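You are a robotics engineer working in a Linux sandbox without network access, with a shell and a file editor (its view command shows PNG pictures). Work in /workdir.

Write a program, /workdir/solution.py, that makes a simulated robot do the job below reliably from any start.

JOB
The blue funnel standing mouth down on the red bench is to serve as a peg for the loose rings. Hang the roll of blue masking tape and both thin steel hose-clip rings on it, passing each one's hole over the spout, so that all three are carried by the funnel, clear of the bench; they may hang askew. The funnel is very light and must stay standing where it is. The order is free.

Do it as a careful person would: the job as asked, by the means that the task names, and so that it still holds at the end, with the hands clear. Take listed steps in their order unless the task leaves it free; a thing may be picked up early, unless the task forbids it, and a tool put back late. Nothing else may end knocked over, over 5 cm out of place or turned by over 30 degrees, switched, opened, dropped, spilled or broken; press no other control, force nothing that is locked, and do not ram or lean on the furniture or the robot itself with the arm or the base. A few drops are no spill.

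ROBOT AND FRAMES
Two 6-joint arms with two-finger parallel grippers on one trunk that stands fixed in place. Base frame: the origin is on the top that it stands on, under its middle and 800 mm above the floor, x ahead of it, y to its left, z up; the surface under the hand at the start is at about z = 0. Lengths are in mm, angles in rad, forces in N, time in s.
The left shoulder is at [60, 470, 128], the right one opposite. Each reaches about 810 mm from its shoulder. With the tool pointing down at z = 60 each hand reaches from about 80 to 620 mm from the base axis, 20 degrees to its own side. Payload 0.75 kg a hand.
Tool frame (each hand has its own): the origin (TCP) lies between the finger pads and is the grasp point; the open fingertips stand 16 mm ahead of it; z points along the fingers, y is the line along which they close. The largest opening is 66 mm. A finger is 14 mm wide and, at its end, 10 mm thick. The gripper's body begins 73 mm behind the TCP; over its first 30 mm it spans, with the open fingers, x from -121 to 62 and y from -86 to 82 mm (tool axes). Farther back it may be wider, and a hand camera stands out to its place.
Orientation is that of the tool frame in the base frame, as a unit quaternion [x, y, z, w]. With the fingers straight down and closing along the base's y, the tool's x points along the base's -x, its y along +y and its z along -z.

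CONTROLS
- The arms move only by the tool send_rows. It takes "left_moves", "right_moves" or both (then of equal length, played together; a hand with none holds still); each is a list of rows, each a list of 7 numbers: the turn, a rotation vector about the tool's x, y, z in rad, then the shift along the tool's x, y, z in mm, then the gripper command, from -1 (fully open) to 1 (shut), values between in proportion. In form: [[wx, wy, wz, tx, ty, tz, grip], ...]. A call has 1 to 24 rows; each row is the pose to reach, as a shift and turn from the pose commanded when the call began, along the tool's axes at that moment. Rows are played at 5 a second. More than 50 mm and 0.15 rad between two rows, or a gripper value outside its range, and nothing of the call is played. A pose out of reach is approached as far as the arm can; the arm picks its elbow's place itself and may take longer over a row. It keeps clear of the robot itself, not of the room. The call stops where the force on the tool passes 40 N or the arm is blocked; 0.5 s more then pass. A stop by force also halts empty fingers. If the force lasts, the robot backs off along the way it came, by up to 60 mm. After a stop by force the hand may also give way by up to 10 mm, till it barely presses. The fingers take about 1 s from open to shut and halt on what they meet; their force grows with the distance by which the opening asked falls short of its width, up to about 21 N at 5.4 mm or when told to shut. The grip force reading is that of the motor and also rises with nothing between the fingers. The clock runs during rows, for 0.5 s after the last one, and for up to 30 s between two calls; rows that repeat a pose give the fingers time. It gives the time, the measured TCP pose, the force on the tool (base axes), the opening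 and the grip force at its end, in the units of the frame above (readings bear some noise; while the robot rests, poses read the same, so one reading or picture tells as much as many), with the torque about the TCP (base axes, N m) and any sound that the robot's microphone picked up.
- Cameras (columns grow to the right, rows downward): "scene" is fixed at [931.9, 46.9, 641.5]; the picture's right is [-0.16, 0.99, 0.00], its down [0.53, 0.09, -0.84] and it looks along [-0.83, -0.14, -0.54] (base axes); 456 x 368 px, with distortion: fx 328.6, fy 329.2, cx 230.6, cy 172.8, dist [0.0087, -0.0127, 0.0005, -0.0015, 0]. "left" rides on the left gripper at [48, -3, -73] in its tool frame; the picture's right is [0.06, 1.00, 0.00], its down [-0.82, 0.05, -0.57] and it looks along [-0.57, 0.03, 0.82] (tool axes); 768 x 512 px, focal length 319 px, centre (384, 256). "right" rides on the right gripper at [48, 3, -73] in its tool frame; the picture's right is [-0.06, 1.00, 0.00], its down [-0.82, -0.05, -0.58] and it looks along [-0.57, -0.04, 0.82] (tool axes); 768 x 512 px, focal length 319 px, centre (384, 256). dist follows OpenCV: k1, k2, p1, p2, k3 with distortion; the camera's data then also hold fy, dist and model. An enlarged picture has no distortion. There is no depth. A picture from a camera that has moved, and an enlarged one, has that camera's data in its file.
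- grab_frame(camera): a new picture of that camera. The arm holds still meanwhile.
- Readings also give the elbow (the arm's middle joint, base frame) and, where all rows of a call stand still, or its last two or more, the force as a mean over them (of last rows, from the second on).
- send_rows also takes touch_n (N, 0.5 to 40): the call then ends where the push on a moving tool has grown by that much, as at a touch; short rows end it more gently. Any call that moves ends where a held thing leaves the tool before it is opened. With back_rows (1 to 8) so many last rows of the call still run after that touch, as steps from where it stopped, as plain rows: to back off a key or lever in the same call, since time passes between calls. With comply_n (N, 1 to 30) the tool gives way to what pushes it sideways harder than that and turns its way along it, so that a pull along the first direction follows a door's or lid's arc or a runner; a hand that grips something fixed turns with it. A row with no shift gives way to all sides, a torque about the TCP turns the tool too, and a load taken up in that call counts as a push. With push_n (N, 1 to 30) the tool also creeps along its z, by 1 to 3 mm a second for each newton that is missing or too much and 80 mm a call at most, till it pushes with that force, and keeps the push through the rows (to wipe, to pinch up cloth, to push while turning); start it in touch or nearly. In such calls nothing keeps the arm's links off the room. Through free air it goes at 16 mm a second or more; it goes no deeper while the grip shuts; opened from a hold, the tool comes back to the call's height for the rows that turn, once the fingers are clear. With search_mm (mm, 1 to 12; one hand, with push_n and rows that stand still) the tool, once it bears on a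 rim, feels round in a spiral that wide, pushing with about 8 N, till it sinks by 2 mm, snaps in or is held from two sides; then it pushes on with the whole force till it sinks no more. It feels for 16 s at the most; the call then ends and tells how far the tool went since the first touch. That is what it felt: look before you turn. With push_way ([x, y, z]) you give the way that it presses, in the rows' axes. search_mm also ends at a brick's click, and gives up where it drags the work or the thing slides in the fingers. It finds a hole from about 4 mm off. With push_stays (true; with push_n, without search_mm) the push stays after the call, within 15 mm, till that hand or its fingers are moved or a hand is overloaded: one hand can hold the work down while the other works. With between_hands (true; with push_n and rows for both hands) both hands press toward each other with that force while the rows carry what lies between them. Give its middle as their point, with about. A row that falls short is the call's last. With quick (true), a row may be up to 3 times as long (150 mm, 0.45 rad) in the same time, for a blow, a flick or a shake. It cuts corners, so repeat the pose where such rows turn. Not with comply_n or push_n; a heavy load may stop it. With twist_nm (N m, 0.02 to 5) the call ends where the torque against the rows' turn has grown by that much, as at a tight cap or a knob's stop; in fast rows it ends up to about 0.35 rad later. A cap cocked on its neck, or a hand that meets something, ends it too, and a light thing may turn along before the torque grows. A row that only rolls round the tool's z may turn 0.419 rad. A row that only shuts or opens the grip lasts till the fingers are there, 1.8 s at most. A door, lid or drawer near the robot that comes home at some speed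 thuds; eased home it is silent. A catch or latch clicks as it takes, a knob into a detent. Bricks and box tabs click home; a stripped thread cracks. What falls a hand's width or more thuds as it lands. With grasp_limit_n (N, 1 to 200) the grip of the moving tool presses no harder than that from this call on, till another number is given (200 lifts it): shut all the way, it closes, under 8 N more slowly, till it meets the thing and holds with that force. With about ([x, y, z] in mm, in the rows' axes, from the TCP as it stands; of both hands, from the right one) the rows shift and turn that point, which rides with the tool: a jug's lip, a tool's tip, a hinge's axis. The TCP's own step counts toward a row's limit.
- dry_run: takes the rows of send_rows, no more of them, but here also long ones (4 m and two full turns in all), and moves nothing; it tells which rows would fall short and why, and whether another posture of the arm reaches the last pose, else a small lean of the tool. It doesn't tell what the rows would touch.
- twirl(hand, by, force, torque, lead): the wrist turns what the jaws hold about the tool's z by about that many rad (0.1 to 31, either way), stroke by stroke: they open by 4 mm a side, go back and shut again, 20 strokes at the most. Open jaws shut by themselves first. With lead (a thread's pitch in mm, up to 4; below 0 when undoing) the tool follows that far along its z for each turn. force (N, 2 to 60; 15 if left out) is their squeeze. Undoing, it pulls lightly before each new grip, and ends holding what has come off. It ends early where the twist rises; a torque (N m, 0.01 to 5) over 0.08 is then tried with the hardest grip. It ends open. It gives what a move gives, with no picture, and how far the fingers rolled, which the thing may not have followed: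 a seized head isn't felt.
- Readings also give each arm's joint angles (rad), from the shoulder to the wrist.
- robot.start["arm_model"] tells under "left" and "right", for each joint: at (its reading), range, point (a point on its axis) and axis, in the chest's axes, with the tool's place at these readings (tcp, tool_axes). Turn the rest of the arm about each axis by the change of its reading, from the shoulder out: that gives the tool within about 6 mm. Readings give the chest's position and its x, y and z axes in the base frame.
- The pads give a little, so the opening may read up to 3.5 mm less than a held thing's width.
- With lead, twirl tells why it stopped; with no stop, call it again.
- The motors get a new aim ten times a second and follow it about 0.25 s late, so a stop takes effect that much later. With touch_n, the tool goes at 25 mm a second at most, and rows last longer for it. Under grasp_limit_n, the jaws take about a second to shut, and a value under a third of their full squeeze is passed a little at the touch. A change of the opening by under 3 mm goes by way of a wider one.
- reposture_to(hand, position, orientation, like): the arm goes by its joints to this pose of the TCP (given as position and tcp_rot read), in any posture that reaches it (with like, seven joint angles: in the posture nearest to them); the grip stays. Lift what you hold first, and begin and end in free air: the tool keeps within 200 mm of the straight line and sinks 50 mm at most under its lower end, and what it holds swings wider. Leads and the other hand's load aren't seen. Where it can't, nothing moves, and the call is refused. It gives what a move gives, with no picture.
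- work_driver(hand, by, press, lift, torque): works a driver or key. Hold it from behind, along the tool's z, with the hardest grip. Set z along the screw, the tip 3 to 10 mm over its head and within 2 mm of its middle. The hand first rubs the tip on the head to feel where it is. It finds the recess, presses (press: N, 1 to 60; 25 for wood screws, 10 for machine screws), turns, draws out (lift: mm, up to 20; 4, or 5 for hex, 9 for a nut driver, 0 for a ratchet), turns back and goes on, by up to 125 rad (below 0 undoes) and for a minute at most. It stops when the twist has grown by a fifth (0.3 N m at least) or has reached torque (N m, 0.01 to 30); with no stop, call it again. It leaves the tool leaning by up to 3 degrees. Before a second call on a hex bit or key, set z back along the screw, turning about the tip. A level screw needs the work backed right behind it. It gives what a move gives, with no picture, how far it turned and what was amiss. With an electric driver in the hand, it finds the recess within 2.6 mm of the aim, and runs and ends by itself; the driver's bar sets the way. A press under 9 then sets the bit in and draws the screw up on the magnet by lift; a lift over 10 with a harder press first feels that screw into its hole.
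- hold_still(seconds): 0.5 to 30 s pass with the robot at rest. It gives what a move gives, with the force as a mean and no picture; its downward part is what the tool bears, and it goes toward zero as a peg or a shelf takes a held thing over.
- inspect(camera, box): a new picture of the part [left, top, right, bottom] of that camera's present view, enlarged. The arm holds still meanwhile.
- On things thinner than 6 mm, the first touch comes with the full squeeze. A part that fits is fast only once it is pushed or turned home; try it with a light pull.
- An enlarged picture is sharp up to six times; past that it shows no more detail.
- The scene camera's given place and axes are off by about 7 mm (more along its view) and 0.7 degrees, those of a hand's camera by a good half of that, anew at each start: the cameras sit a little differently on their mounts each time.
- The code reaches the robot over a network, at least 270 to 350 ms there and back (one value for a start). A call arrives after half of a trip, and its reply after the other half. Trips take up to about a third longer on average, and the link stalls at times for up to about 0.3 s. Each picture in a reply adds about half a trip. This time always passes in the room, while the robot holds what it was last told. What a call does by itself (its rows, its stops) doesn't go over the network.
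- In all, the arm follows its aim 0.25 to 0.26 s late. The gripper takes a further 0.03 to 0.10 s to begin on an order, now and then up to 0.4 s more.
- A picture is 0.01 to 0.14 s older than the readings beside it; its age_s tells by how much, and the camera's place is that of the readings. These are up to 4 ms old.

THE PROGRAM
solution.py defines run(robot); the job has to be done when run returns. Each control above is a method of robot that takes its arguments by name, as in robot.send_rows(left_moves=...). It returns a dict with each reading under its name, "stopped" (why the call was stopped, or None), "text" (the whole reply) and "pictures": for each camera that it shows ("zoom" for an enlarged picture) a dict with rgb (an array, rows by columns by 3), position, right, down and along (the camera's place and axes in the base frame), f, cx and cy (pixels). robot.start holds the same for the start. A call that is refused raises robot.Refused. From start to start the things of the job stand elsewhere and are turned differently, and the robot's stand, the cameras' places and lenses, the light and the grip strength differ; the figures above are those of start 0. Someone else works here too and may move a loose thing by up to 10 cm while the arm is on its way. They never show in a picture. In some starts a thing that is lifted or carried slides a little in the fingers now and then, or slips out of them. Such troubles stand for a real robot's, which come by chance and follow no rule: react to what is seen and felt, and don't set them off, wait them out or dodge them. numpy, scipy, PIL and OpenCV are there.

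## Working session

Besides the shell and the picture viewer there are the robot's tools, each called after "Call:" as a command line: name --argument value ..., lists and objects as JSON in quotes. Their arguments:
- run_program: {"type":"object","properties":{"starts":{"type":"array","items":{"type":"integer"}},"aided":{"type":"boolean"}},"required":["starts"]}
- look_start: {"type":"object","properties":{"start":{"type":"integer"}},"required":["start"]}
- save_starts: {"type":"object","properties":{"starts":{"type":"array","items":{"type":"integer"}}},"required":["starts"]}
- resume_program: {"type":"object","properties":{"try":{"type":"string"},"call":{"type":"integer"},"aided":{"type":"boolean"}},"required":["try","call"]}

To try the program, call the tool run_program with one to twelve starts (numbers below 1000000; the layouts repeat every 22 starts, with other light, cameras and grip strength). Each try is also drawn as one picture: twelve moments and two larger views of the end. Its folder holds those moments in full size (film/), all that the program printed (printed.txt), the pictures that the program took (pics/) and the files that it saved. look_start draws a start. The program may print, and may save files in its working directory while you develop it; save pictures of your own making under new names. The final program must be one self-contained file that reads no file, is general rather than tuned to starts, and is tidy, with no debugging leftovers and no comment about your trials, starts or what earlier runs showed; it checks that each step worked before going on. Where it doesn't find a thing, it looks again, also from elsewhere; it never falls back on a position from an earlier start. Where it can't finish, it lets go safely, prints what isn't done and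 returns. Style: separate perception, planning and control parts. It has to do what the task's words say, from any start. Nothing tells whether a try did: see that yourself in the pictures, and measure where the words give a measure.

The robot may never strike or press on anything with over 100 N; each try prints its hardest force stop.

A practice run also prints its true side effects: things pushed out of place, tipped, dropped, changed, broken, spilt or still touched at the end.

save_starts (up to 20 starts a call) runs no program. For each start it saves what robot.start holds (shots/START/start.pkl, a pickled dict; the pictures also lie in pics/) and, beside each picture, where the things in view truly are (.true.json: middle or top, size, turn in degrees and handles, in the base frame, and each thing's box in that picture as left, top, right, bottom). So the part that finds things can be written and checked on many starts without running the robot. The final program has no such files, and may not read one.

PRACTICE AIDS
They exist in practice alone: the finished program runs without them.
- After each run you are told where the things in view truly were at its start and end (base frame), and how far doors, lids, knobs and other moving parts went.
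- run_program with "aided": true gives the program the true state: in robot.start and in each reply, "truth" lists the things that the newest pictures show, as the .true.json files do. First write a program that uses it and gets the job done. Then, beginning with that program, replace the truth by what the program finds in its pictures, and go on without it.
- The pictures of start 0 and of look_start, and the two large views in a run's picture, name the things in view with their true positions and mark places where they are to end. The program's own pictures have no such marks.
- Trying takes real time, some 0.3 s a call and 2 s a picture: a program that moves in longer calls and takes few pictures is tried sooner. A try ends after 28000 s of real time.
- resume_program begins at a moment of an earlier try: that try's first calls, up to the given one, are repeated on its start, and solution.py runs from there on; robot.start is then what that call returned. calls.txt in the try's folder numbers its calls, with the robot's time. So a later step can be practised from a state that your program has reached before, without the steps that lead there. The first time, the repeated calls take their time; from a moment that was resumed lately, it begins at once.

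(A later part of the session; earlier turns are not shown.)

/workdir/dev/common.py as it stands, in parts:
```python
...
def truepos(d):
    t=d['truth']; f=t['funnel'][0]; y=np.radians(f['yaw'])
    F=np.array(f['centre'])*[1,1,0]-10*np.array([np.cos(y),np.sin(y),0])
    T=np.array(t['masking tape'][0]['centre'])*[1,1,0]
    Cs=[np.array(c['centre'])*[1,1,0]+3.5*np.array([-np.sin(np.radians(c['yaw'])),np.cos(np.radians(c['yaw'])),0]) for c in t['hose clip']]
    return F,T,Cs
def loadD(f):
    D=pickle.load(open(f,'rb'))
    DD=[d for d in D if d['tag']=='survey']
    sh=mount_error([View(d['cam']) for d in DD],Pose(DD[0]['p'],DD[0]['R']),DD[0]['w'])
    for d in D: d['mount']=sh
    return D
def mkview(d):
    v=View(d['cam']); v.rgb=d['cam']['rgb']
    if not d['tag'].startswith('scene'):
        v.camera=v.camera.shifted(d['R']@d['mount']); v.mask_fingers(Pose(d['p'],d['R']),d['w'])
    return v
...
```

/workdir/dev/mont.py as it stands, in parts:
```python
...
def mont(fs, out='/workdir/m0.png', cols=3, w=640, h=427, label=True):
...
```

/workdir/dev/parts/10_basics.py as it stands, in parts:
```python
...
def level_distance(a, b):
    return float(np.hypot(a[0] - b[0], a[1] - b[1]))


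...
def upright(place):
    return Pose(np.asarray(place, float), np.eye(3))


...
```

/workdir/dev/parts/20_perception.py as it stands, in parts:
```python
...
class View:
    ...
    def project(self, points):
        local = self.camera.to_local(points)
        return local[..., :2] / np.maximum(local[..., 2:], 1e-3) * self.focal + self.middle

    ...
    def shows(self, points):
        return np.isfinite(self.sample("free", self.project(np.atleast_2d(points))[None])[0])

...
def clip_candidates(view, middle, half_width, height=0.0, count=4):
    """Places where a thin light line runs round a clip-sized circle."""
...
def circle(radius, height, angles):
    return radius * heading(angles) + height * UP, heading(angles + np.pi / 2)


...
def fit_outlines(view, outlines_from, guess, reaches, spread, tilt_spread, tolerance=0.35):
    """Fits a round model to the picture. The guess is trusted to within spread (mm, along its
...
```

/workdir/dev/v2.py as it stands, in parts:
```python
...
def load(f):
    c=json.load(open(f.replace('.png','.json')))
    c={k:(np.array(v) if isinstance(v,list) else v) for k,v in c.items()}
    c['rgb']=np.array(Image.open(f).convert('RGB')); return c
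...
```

```bash
cd /workdir; cat dev/lib0.py; cat dev/e4.py; cat dev/common.py; cat dev/mont.py
```

```text
import numpy as np, pickle, json
from scipy.spatial.transform import Rotation as Rot
np.set_printoptions(precision=2, suppress=True, linewidth=200)
_LOG = open('log.txt', 'a')
def log(*a):
    print(*a, file=_LOG, flush=True)
def rv(v): return Rot.from_rotvec(v).as_matrix()
def rvec(R): return Rot.from_matrix(R).as_rotvec()
DOWN = np.diag([-1., 1., -1.])
def tool_rot(yaw, pitch=0., roll=0.):
    """yaw: heading of tool -x (camera's look direction); pitch>0: fingers point ahead along heading"""
    return rv([0, 0, yaw]) @ rv([0, -pitch, 0]) @ rv([roll, 0, 0]) @ DOWN
def proj(c, p):
    d = np.array(p) - c['position']
    z = d @ c['along']
    return np.array([c['cx'] + c['f'] * (d @ c['right']) / z, c['cy'] + c['f'] * (d @ c['down']) / z])
class Arm:
    def __init__(s, robot, hand):
        s.robot, s.hand = robot, hand
        s.grip = -1.
        s.read(robot.start)
        s.cp, s.cR = s.p.copy(), s.R.copy()
    def read(s, r):
        s.last = r
        h = s.hand
        s.p = np.array(r[h + '_position'], float)
        s.R = Rot.from_quat(r[h + '_tcp_rot']).as_matrix()
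        s.q = np.array(r[h + '_joint angles'])
        s.w = r[h + '_gripper_width']; s.F = np.array(r[h + '_force'])
    def rows(s, p, R, step=40., astep=0.12, grip=None):
        t = s.cR.T @ (np.array(p) - s.cp); w = rvec(s.cR.T @ R)
        n = int(max(1, np.ceil(np.linalg.norm(t) / step), np.ceil(np.linalg.norm(w) / astep)))
        g = s.grip if grip is None else grip
        return [[*map(float, w * k / n), *map(float, t * k / n), g] for k in range(1, n + 1)]
    def go(s, p, R, step=40., astep=0.12, grip=None, hold=0, **kw):
        if grip is not None: s.grip = grip
        while True:
            rows = s.rows(p, R, step, astep)
            rows += [rows[-1]] * hold
            part = rows[:24]
            r = s.robot.send_rows(**{s.hand + '_moves': part}, **kw)
            s.cp = s.cp + s.cR @ np.array(part[-1][3:6]); s.cR = s.cR @ rv(part[-1][:3])
            s.read(r)
            log('go t=%.1f' % r['time'], 'cmd', s.cp, 'err', s.p - s.cp, 'rot', np.degrees(rvec(s.R @ s.cR.T)), 'F', s.F, 'w', s.w, 'q', s.q, r['stopped'], list(r['pictures']))
            if r['stopped']:
                log(r['text'])
                s.cp, s.cR = s.p.copy(), s.R.copy()
                return r
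            if len(rows) <= 24: return r
    def dry(s, poses):
        rows = [[*map(float, rvec(s.cR.T @ R)), *map(float, s.cR.T @ (np.array(p) - s.cp)), s.grip] for p, R in poses]
        return s.robot.dry_run(**{s.hand + '_moves': rows})
def things(r, name):
    return [t for t in r['truth'] if t['name'] == name]
SH = np.array([60, 470, 128.])
def zoom_at(robot, cam, c, P, half):
    u = proj(c, P); s = c['f'] * half / ((P - c['position']) @ c['along'])
    h, w = c['rgb'].shape[:2]
    box = [int(max(0, u[0] - s * w / h)), int(max(0, u[1] - s)), int(min(w, u[0] + s * w / h)), int(min(h, u[1] + s))]
    if box[2] - box[0] < 20 or box[3] - box[1] < 20: return None
    return robot.inspect(camera=cam, box=box)
def run(robot):
    L = Arm(robot, 'left')
    rng = np.random.default_rng(int(robot.start['left_position'][0] * 10))
    data = []
    truth = {}
    def note(r):
        for n in ('funnel', 'masking tape', 'hose clip'):
            ts = things(r, n)
            if len(ts) >= (2 if n == 'hose clip' else 1): truth[n] = ts
    note(robot.start)
    def rec(tag, r, cam):
        if r is None: return
        note(r)
        c = r['pictures'][cam]
        data.append(dict(tag=tag, cam=c, p=L.p, R=L.R, q=L.q, w=L.w, cp=L.cp, truth=dict(truth)))
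        return c
    sc = rec('scene', robot.start, 'scene')
    rec('start', robot.start, 'left')
    for P in ([100, -80, 0], [80, 140, 0], [100, 340, 0]):
        rec('scenezoom', zoom_at(robot, 'scene', sc, np.array(P, float), 130), 'zoom')
    def azim(p): return np.arctan2(p[1] - 470, p[0] - 60)
    def goto(p, yaw, pitch):
        p = np.array(p, float); R = tool_rot(yaw, pitch)
        if np.linalg.norm((p - L.cp)[:2]) > 60:
            z = 230
            if L.cp[2] < z - 20: L.go([*L.cp[:2], z], L.cR)
            a0, a1 = azim(L.cp), azim(p)
            if abs(a0 - a1) > 0.6:
                a = (a0 + a1) / 2
                L.go(SH + [300 * np.cos(a), 300 * np.sin(a), z - 128], tool_rot(a))
            if p[2] < z - 20: L.go([*p[:2], z], R)
        L.go(p, R, hold=2)
    def look(tag, P=None, half=None):
        c = rec(tag, robot.grab_frame(camera='left'), 'left')
        if P is not None: rec(tag + 'zoom', zoom_at(robot, 'left', c, P, half), 'zoom')
    for r, a, z, pitch in ((220, -0.25, 230, -0.5), (220, -0.9, 230, -0.5), (220, -1.45, 230, -0.5), (300, -1.35, 270, -0.1)):
        goto(SH + [r * np.cos(a), r * np.sin(a), z - 128], a, pitch); look('survey')
    goto([200, 130, 270], -0.3, -0.1); look('survey')
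    t = truth['funnel'][0]; y = np.radians(t['yaw'])
    F = np.array(t['centre']) * [1, 1, 0] - 10 * np.array([np.cos(y), np.sin(y), 0])
    for k in range(2):
        yaw = azim(F) + rng.uniform(-1.5, 1.5); h = np.array([np.cos(yaw), np.sin(yaw), 0])
        goto(F + h * (0, 30)[k] + [0, 0, 175], yaw, (0, -0.45)[k]); look('funnel')
    T = np.array(truth['masking tape'][0]['centre']) * [1, 1, 0]
    yaw = azim(T) + rng.uniform(-1, 1); h = np.array([np.cos(yaw), np.sin(yaw), 0])
    goto(T + h * 40 + [0, 0, 150], yaw, -0.45); look('tape')
    for i in range(2):
        C = np.array(truth['hose clip'][i]['centre']) * [1, 1, 0]
        r = np.linalg.norm((C - SH)[:2]); yaw = azim(C); h = np.array([np.cos(yaw), np.sin(yaw), 0])
        pitch = -0.5 if r < 170 else (0.35 if r > 500 else 0.)
        R = tool_rot(yaw, pitch)
        for d in (150, 85):
            if pitch < 0 and d < 150: d = 130
            p = C - R[:, 2] * d + h * 10
            if min(np.linalg.norm((p - F)[:2]), np.linalg.norm((p + 100 * h - F)[:2])) < 70 and d < 150: continue
            if np.linalg.norm((p + 100 * h)[:2]) < 75: continue
            goto(p, yaw, pitch); look('clip', C + [0, 0, 6], 45)
    pickle.dump(data, open('data.pkl', 'wb'))
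import sys, pickle, glob, json, time
sys.path.insert(0,'/workdir/dev')
from mont import mont
for f in sorted(glob.glob('/workdir/dev/parts/[1-3]*.py')): exec(compile(open(f).read(),f,'exec'))
np.set_printoptions(precision=2, suppress=True, linewidth=200)
def truepos(d):
    t=d['truth']; f=t['funnel'][0]; y=np.radians(f['yaw'])
    F=np.array(f['centre'])*[1,1,0]-10*np.array([np.cos(y),np.sin(y),0])
    T=np.array(t['masking tape'][0]['centre'])*[1,1,0]
    Cs=[np.array(c['centre'])*[1,1,0]+3.5*np.array([-np.sin(np.radians(c['yaw'])),np.cos(np.radians(c['yaw'])),0]) for c in t['hose clip']]
    return F,T,Cs
def loadD(f):
    D=pickle.load(open(f,'rb'))
    DD=[d for d in D if d['tag']=='survey']
    sh=mount_error([View(d['cam']) for d in DD],Pose(DD[0]['p'],DD[0]['R']),DD[0]['w'])
    for d in D: d['mount']=sh
    return D
def mkview(d):
    v=View(d['cam']); v.rgb=d['cam']['rgb']
    if not d['tag'].startswith('scene'):
        v.camera=v.camera.shifted(d['R']@d['mount']); v.mask_fingers(Pose(d['p'],d['R']),d['w'])
    return v
def drawfit(im,v,s,fn,col=(255,255,0)):
    for o in fn(s.pose.to_local(v.camera.place)):
        for u in v.project(s.pose.to_base(o.points)):
            if np.abs(u).max()<5000: cv2.circle(im,tuple(u.round().astype(int)),1,col,-1)
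import sys, glob
from PIL import Image, ImageDraw
def mont(fs, out='/workdir/m0.png', cols=3, w=640, h=427, label=True):
    rows=(len(fs)+cols-1)//cols
    W=Image.new('RGB',(w*cols,h*rows))
    for k,f in enumerate(fs):
        i=Image.open(f).convert('RGB') if isinstance(f,str) else Image.fromarray(f)
        s=min(w/i.width,h/i.height)
        i=i.resize((int(i.width*s),int(i.height*s)),Image.LANCZOS)
        if label and isinstance(f,str): ImageDraw.Draw(i).text((3,3),f.replace('/workdir/','').replace('runs/','').replace('pics/',''),fill=(255,255,0))
        W.paste(i,(w*(k%cols),h*(k//cols)))
    W.save(out)
if __name__=='__main__':
    cols=int(sys.argv[1]); w=int(sys.argv[2]); h=int(sys.argv[3])
    mont(sys.argv[4:],cols=cols,w=w,h=h)
```

```bash
cd /workdir; python3 dev/mont.py 3 640 430 start0/pics/000_scene.png start0/pics/000_left.png start0/pics/000_right.png; python3 - <<'E'
import pickle, numpy as np
s=pickle.load(open('shots/0/start.pkl','rb'))
print(s.keys())
print(s['arm_model']['left'])
print({k:(v if k!='rgb' else v.shape) for k,v in s['pictures']['scene'].items()})
print({k:(v if k!='rgb' else v.shape) for k,v in s['pictures']['left'].items()})
E
cat dev/t4.py; nproc
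```

```text
dict_keys(['stopped', 'text', 'time', 'left_position', 'left_tcp_rot', 'left_force', 'left_wrist_torque', 'left_gripper_width', 'left_grip_force', 'left_joint angles', 'left_elbow', 'right_position', 'right_tcp_rot', 'right_force', 'right_wrist_torque', 'right_gripper_width', 'right_grip_force', 'right_joint angles', 'right_elbow', 'chest position', 'chest axes', 'pictures', 'arm_model'])
{'at': [0.62046, -0.26948, 0.0, 1.49016, -0.00157, 1.93016, 0.61802], 'range': [[-3.05433, 3.05433], [-1.81514, 1.22173], [0.0, 0.0], [0.03491, 3.10669], [-3.05433, 3.05433], [-1.8326, 2.19911], [-3.05433, 3.05433]], 'point': [[60.0, 470.0, -48.0], [60.0, 470.0, 0.0], [60.0, 470.0, 0.0], [41.7, 483.1, 305.1], [194.6, 373.8, 373.7], [271.0, 319.2, 408.0], [270.3, 319.9, 303.2]], 'axis': [[0.0, 0.0, -1.0], [0.5814, 0.8136, 0.0], [0.0, 0.0, 0.0], [0.5814, 0.8136, 0.0], [-0.7642, 0.5461, -0.3431], [0.5809, 0.8139, 0.0015], [0.0065, -0.0065, 1.0]], 'slides': [False, False, False, False, False, False, False], 'tcp': [269.8, 320.5, 208.2], 'tool_axes': [[-1.0, 0.0011, 0.0058], [0.0011, 1.0, 0.0065], [-0.0058, 0.0065, -1.0]]}
{'position': array([931.9,  46.9, 641.5]), 'right': array([-0.1614,  0.9869,  0.    ]), 'down': array([ 0.533 ,  0.0872, -0.8416]), 'along': array([-0.8306, -0.1358, -0.5401]), 'f': 328.6, 'cx': 230.6, 'cy': 172.8, 'fy': 329.2, 'dist': array([ 0.0087, -0.0127,  0.0005, -0.0015,  0.    ]), 'model': 'radial', 'age_s': 0.036, 'rgb': (368, 456, 3)}
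{'position': array([222.7, 317.1, 410. ]), 'right': array([-0.0589,  0.9983,  0.0063]), 'down': array([0.8193, 0.0447, 0.5715]), 'along': array([ 0.5703,  0.0388, -0.8206]), 'f': 319.4, 'cx': 384.0, 'cy': 256.0, 'age_s': 0.036, 'rgb': (512, 768, 3)}
from common import *
ims=[]
for s in (0,1,2,3,5,17):
    D=loadD(f'/workdir/runs/009_start{s}/data.pkl'); obs=[]
    for i,d in enumerate(D):
        v=mkview(d); F,T,Cs=truepos(d)
        if d['tag']=='clipzoom':
          for P in Cs:
            for c in clip_candidates(v,P,40,count=1):
                r=fit_outlines(v,clip_outlines,upright(c),(3,2,1,1),(30,30,10),0.06)
                if level_distance(c,P)<40:
                    # compare with tape / funnel seen from the same pose
                    v0=mkview(D[i-1]); ref=''
                    for nm,pat,fn,Q in (('F',FUNNEL_PATTERN,funnel_outlines,F),('T',TAPE_PATTERN,tape_outlines,T)):
                        for c in blue_candidates(v0,pat,Q,20):
                            if level_distance(c,Q)>40: continue
                            q=fit_outlines(v0,fn,upright(c),(12,6,3,1.5,1),(30,30,10),0.06)
                            if q.support>0.6: ref+=f' {nm}{q.support:.2f} dz {q.pose.to_local(r.place)[2]:.1f} dd {np.linalg.norm(q.place-r.place)-np.linalg.norm(P-Q):.1f} t{np.degrees(q.axis[:2])}'
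                    print(s,i,'%.2f'%r.support,'range %.0f'%np.linalg.norm(r.place-v.camera.place),r.place-P,np.degrees(r.axis[:2]),ref)
                    # top view
                    g=plane_grid([0,0],36,0.2)+[0,0,12]
                    uv=v.project(r.pose.to_base(g)).astype(np.float32)
                    im=cv2.remap(v.rgb,uv[...,0],uv[...,1],cv2.INTER_LINEAR)
                    for rr in (25,30): cv2.circle(im,(180,180),rr*5,(255,255,0),1)
                    ims.append(im)
mont(ims[:18],cols=6,w=300,h=300)
2
```

View /workdir/m0.png

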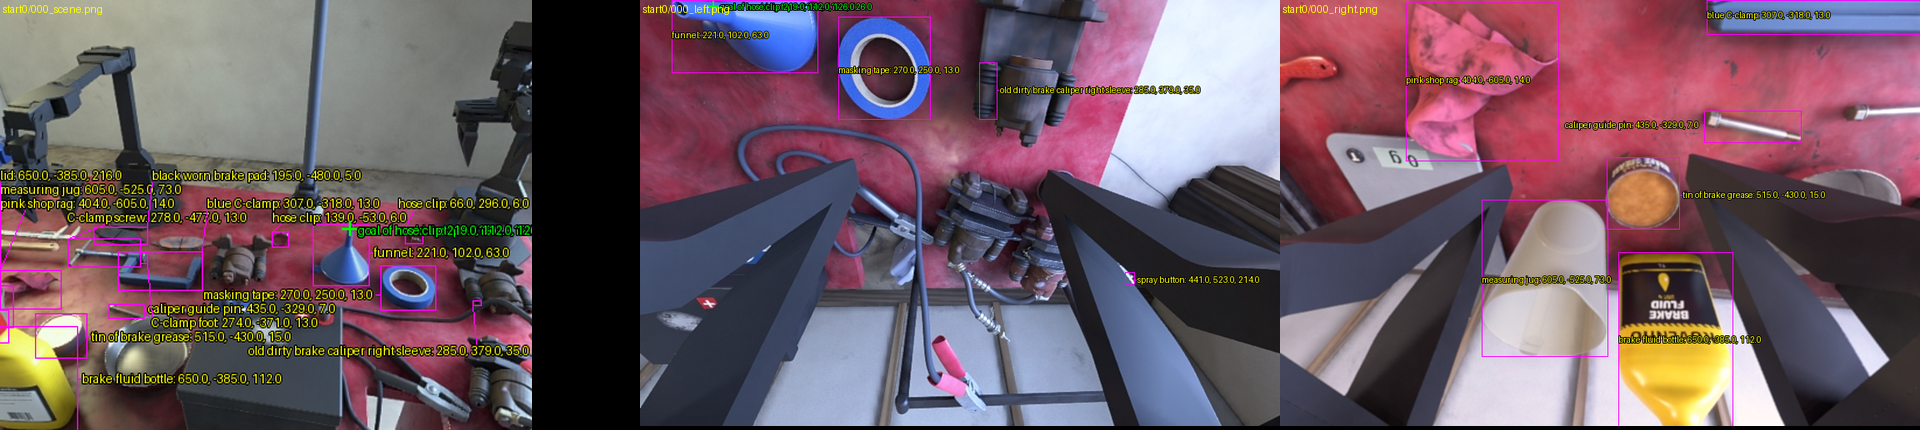

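```bash
cd /workdir; python3 - <<'E'
import json,glob,numpy as np
for s in range(22):
    T={}
    for f in glob.glob(f'shots/{s}/pics/*.true.json')+glob.glob(f'shots/{s+22}/pics/*.true.json'):
        j=json.load(open(f)); j=j if isinstance(j,list) else j.get('things',j)
        for t in j:
            if t['name'] in('funnel','masking tape','hose clip'):
                c=tuple(np.round(t['centre'][:2]).astype(int)); 
                if not any(np.hypot(c[0]-k[0],c[1]-k[1])<15 for k in T.get(t['name'],[])): T.setdefault(t['name'],[]).append(c)
    print(s,{k[:6]:[(int(a),int(b)) for a,b in v] for k,v in T.items()})
E
ls shots/0 shots/0/pics; cd dev; python3 - <<'E'
from common import *
ims=[]
for s in (0,1,2,3,5,17):
    D=loadD(f'/workdir/runs/009_start{s}/data.pkl')
    for d in D:
        if d['tag']=='funnel': ims.append(d['cam']['rgb'])
mont(ims[:9],cols=3,w=600,h=400)
E
```

```text
0 {'maskin': [(270, 250)], 'funnel': [(221, 102)], 'hose c': [(139, -53), (66, 296)]}
1 {'maskin': [(270, 450)], 'funnel': [(196, 281)], 'hose c': [(2, 228), (169, 420)]}
2 {'maskin': [(256, 247)], 'funnel': [(200, 63)], 'hose c': [(137, -63), (41, 168)]}
3 {'maskin': [(246, 480)], 'funnel': [(136, 241)], 'hose c': [(-4, 174), (89, 345)]}
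4 {'maskin': [(241, 275)], 'funnel': [(226, 85)], 'hose c': [(124, -68), (73, 254)]}
5 {'maskin': [(270, 250)], 'funnel': [(223, 82)], 'hose c': [(119, -126), (86, 186)]}
6 {'maskin': [(271, 263)], 'funnel': [(253, 106)], 'hose c': [(117, -7), (64, 177)]}
7 {'maskin': [(280, 274)], 'funnel': [(225, 56)], 'hose c': [(129, -65), (57, 262)]}
8 {'maskin': [(236, 262)], 'funnel': [(201, 73)], 'hose c': [(139, -130), (100, 227)]}
9 {'maskin': [(270, 450)], 'funnel': [(178, 317)], 'hose c': [(59, 133), (48, 347)]}
10 {'maskin': [(272, 426)], 'funnel': [(235, 245)], 'hose c': [(20, 204), (154, 447)]}
11 {'maskin': [(270, 450)], 'funnel': [(211, 253)], 'hose c': [(9, 233), (167, 431)]}
12 {'maskin': [(260, 243)], 'funnel': [(223, 89)], 'hose c': [(112, -36), (78, 177)]}
13 {'maskin': [(263, 255)], 'funnel': [(205, 85)], 'hose c': [(81, 63), (30, 281)]}
14 {'maskin': [(270, 250)], 'funnel': [(228, 86)], 'hose c': [(124, -127), (34, 173)]}
15 {'maskin': [(256, 240)], 'funnel': [(172, 72)], 'hose c': [(101, -132), (75, 206)]}
16 {'maskin': [(232, 235)], 'funnel': [(210, 51)], 'hose c': [(93, 20), (112, 271)]}
17 {'maskin': [(244, 437)], 'funnel': [(195, 276)], 'hose c': [(31, 137), (73, 342)]}
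18 {'maskin': [(246, 251)], 'funnel': [(200, 90)], 'hose c': [(103, 68), (81, 145)]}
19 {'maskin': [(254, 253)], 'funnel': [(177, 81)], 'hose c': [(107, -120), (44, 185)]}
20 {'maskin': [(221, 268)], 'funnel': [(207, 93)], 'hose c': [(122, -93), (56, 226)]}
21 {'maskin': [(271, 427)], 'funnel': [(206, 249)], 'hose c': [(24, 163), (60, 370)]}
shots/0:
pics
start.pkl

shots/0/pics:
000_left.json
000_left.png
000_left.true.json
000_right.json
000_right.png
000_right.true.json
000_scene.json
000_scene.png
000_scene.true.json
```

View /workdir/m0.png

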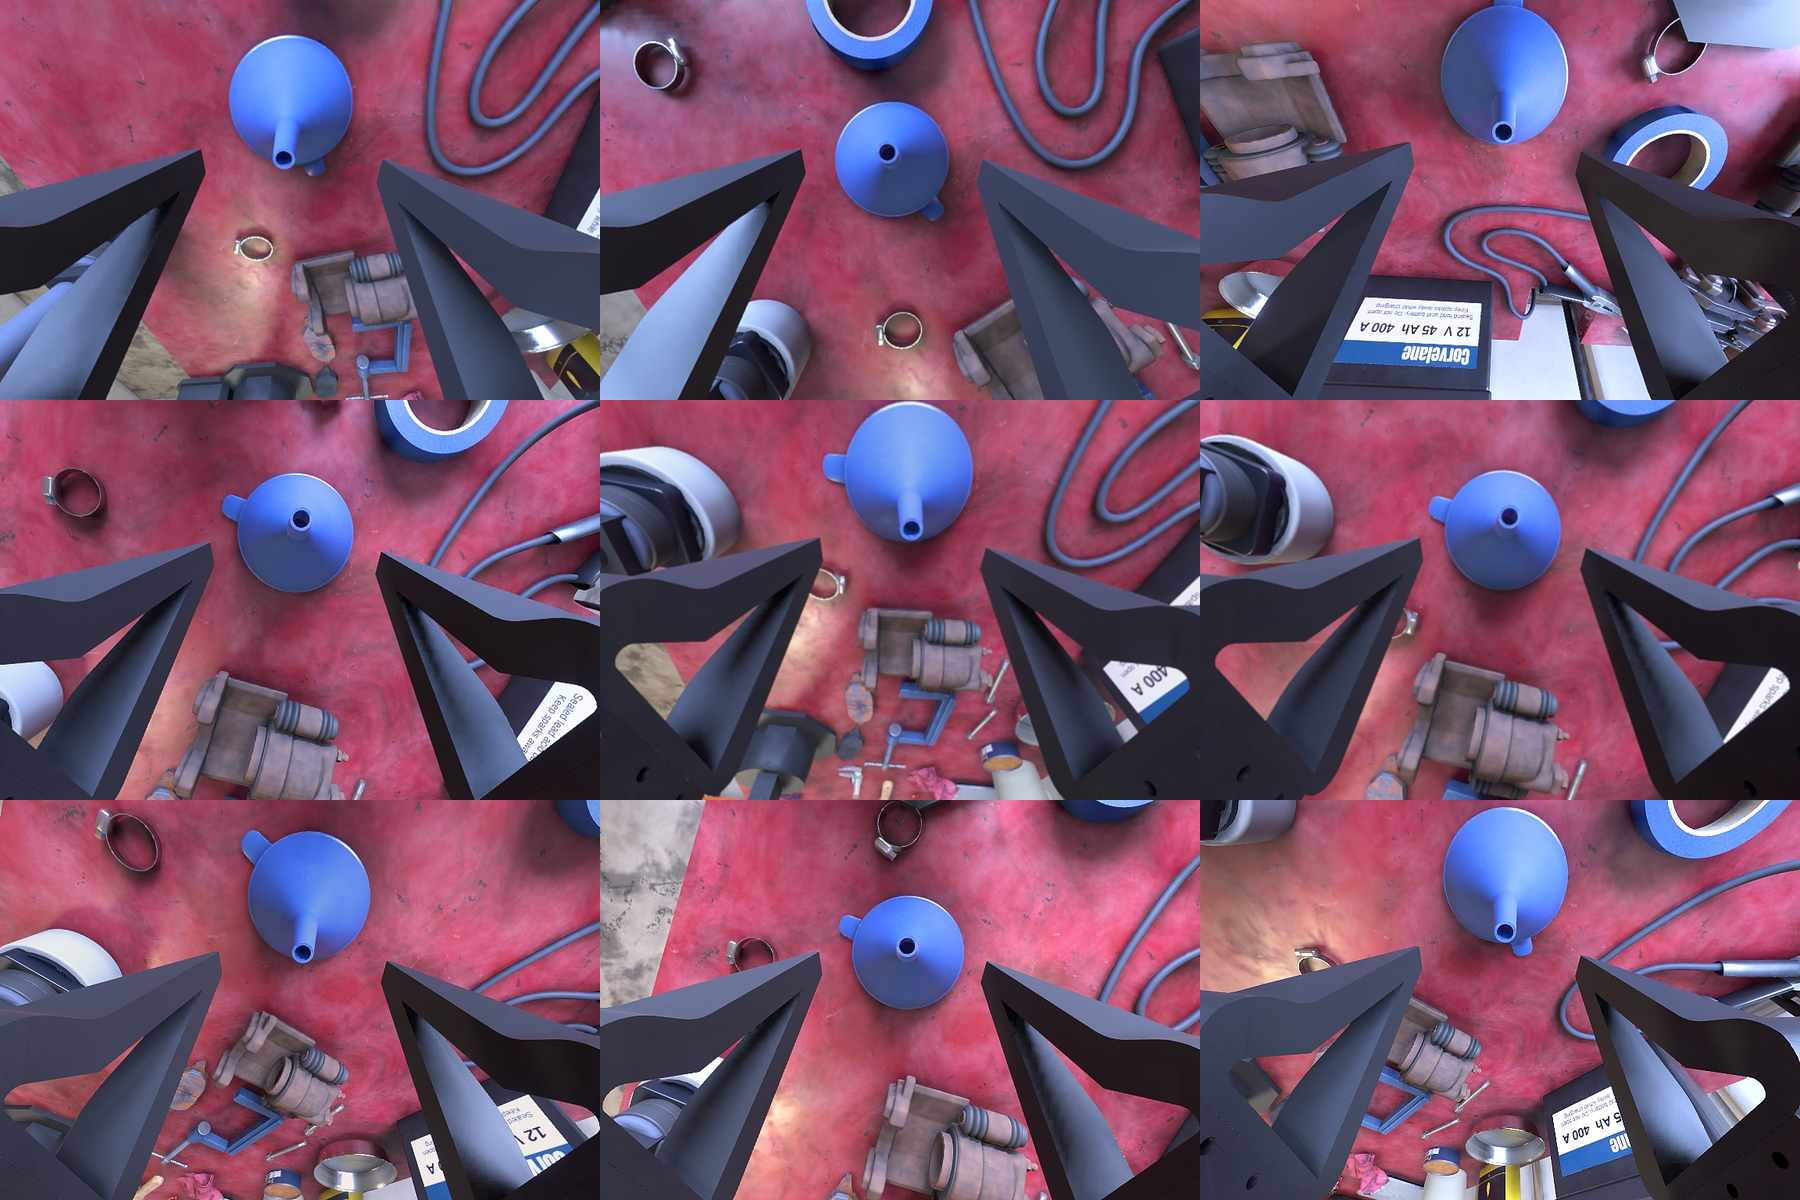

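```bash
cd /workdir/dev; cat > t5.py <<'E'
from common import *
ims=[]
for s in (0,1,2,3,5,17):
    D=loadD(f'/workdir/runs/009_start{s}/data.pkl')
    for i,d in enumerate(D):
        if d['tag'] not in ('survey','scenezoom'): continue
        v=mkview(d); F,T,Cs=truepos(d)
        t0=time.time()
        cs=clip_candidates(v,np.array([130,180,0.]),360,count=5)
        t1=time.time()
        vis=[bool(v.shows(P)[0]) for P in Cs]
        out=[]
        im=v.rgb.copy()
        for c in cs:
            r=fit_outlines(v,clip_outlines,upright(c),(3,2,1,1),(30,30,10),0.06)
            dd=[level_distance(c,P) for P in Cs]
            out.append(('C%d'%np.argmin(dd) if min(dd)<35 else 'x')+':%.2f'%r.support)
            cv2.circle(im,tuple(v.project(c).astype(int)),30,(255,255,0),1)
        print(s,i,d['tag'],vis,out,'%.1fs'%(t1-t0))
        if s in (0,3): ims.append(im)
mont(ims,cols=4,w=480,h=330)
E
python3 t5.py
```

```text
0 2 scenezoom [True, False] ['C0:0.79'] 3.1s
0 3 scenezoom [False, False] [] 1.8s
0 4 scenezoom [False, True] ['C1:0.81'] 2.0s
0 5 survey [False, True] ['C1:0.69', 'x:0.21', 'x:0.12'] 1.9s
0 6 survey [False, True] ['C1:0.84', 'x:0.42', 'x:0.44', 'x:0.19'] 2.4s
0 7 survey [False, True] ['C1:0.89', 'x:0.29', 'x:0.38', 'x:0.19'] 1.9s
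0 8 survey [True, False] ['C1:0.24', 'C0:0.61'] 2.1s
0 9 survey [True, False] ['C0:0.96', 'x:0.42', 'x:0.33'] 1.8s
1 2 scenezoom [False, False] [] 2.3s
1 3 scenezoom [True, False] ['C0:0.79'] 2.1s
1 4 scenezoom [True, True] ['C1:0.57', 'C0:0.70'] 2.0s
1 5 survey [False, True] ['C1:0.57'] 1.7s
1 6 survey [True, True] ['C0:0.88', 'C1:0.59', 'x:0.18', 'x:0.16', 'x:0.11'] 2.2s
1 7 survey [True, True] ['C1:0.61', 'C0:0.70', 'x:0.11'] 1.7s
1 8 survey [True, False] ['C0:0.54'] 1.8s
1 9 survey [False, False] ['C1:0.33'] 1.6s
2 2 scenezoom [True, False] ['C0:0.84'] 2.1s
2 3 scenezoom [True, True] ['C1:0.81', 'C0:0.79'] 1.7s
2 4 scenezoom [False, False] [] 1.6s
2 5 survey [False, True] ['C1:0.26'] 1.8s
2 6 survey [False, False] ['C1:0.40', 'x:0.40', 'x:0.27'] 1.7s
2 7 survey [False, True] ['C1:0.83', 'C0:0.30'] 1.8s
2 8 survey [True, True] ['C1:0.83', 'C0:0.83'] 1.6s
2 9 survey [True, False] ['C0:0.89'] 1.8s
3 2 scenezoom [False, False] [] 1.7s
3 3 scenezoom [True, False] ['C0:0.79'] 1.8s
3 4 scenezoom [True, True] ['C1:0.72'] 1.8s
3 5 survey [False, True] ['C1:0.73', 'x:0.28'] 1.9s
3 6 survey [True, True] ['C1:0.76', 'C0:0.88', 'x:0.12', 'x:0.13'] 2.0s
3 7 survey [True, True] ['C1:0.70', 'C0:0.90', 'x:0.13', 'x:0.16', 'x:0.11'] 2.0s
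3 8 survey [True, False] ['C0:0.83'] 1.6s
3 9 survey [False, False] [] 1.9s
5 2 scenezoom [True, False] ['C0:0.87'] 1.6s
5 3 scenezoom [False, True] ['C1:0.76'] 1.8s
5 4 scenezoom [False, True] ['C1:0.42'] 2.0s
5 5 survey [False, True] ['C1:0.92', 'x:0.29', 'x:0.23', 'x:0.30', 'x:0.12'] 1.8s
5 6 survey [False, False] ['x:0.40', 'x:0.40', 'x:0.21', 'x:0.13', 'x:0.14'] 2.4s
5 7 survey [False, True] ['C1:0.87', 'x:0.21', 'x:0.13', 'x:0.12', 'x:0.17'] 2.2s
5 8 survey [True, True] ['C1:0.74', 'C0:0.69', 'x:0.13', 'x:0.13', 'x:0.00'] 2.5s
5 9 survey [True, False] ['C0:0.97', 'x:0.40', 'x:0.14'] 2.0s
17 2 scenezoom [True, False] [] 1.8s
17 3 scenezoom [True, True] ['C1:0.90', 'C0:0.70'] 1.9s
17 4 scenezoom [False, True] ['C1:0.90', 'C1:0.17'] 2.2s
17 5 survey [True, True] ['C1:0.57', 'C0:0.38'] 1.8s
17 6 survey [False, True] ['C1:0.90', 'C0:0.41'] 1.8s
17 7 survey [True, True] ['C1:0.81', 'C0:0.78'] 1.8s
17 8 survey [True, False] ['C0:0.80'] 1.7s
17 9 survey [False, False] [] 1.7s
```

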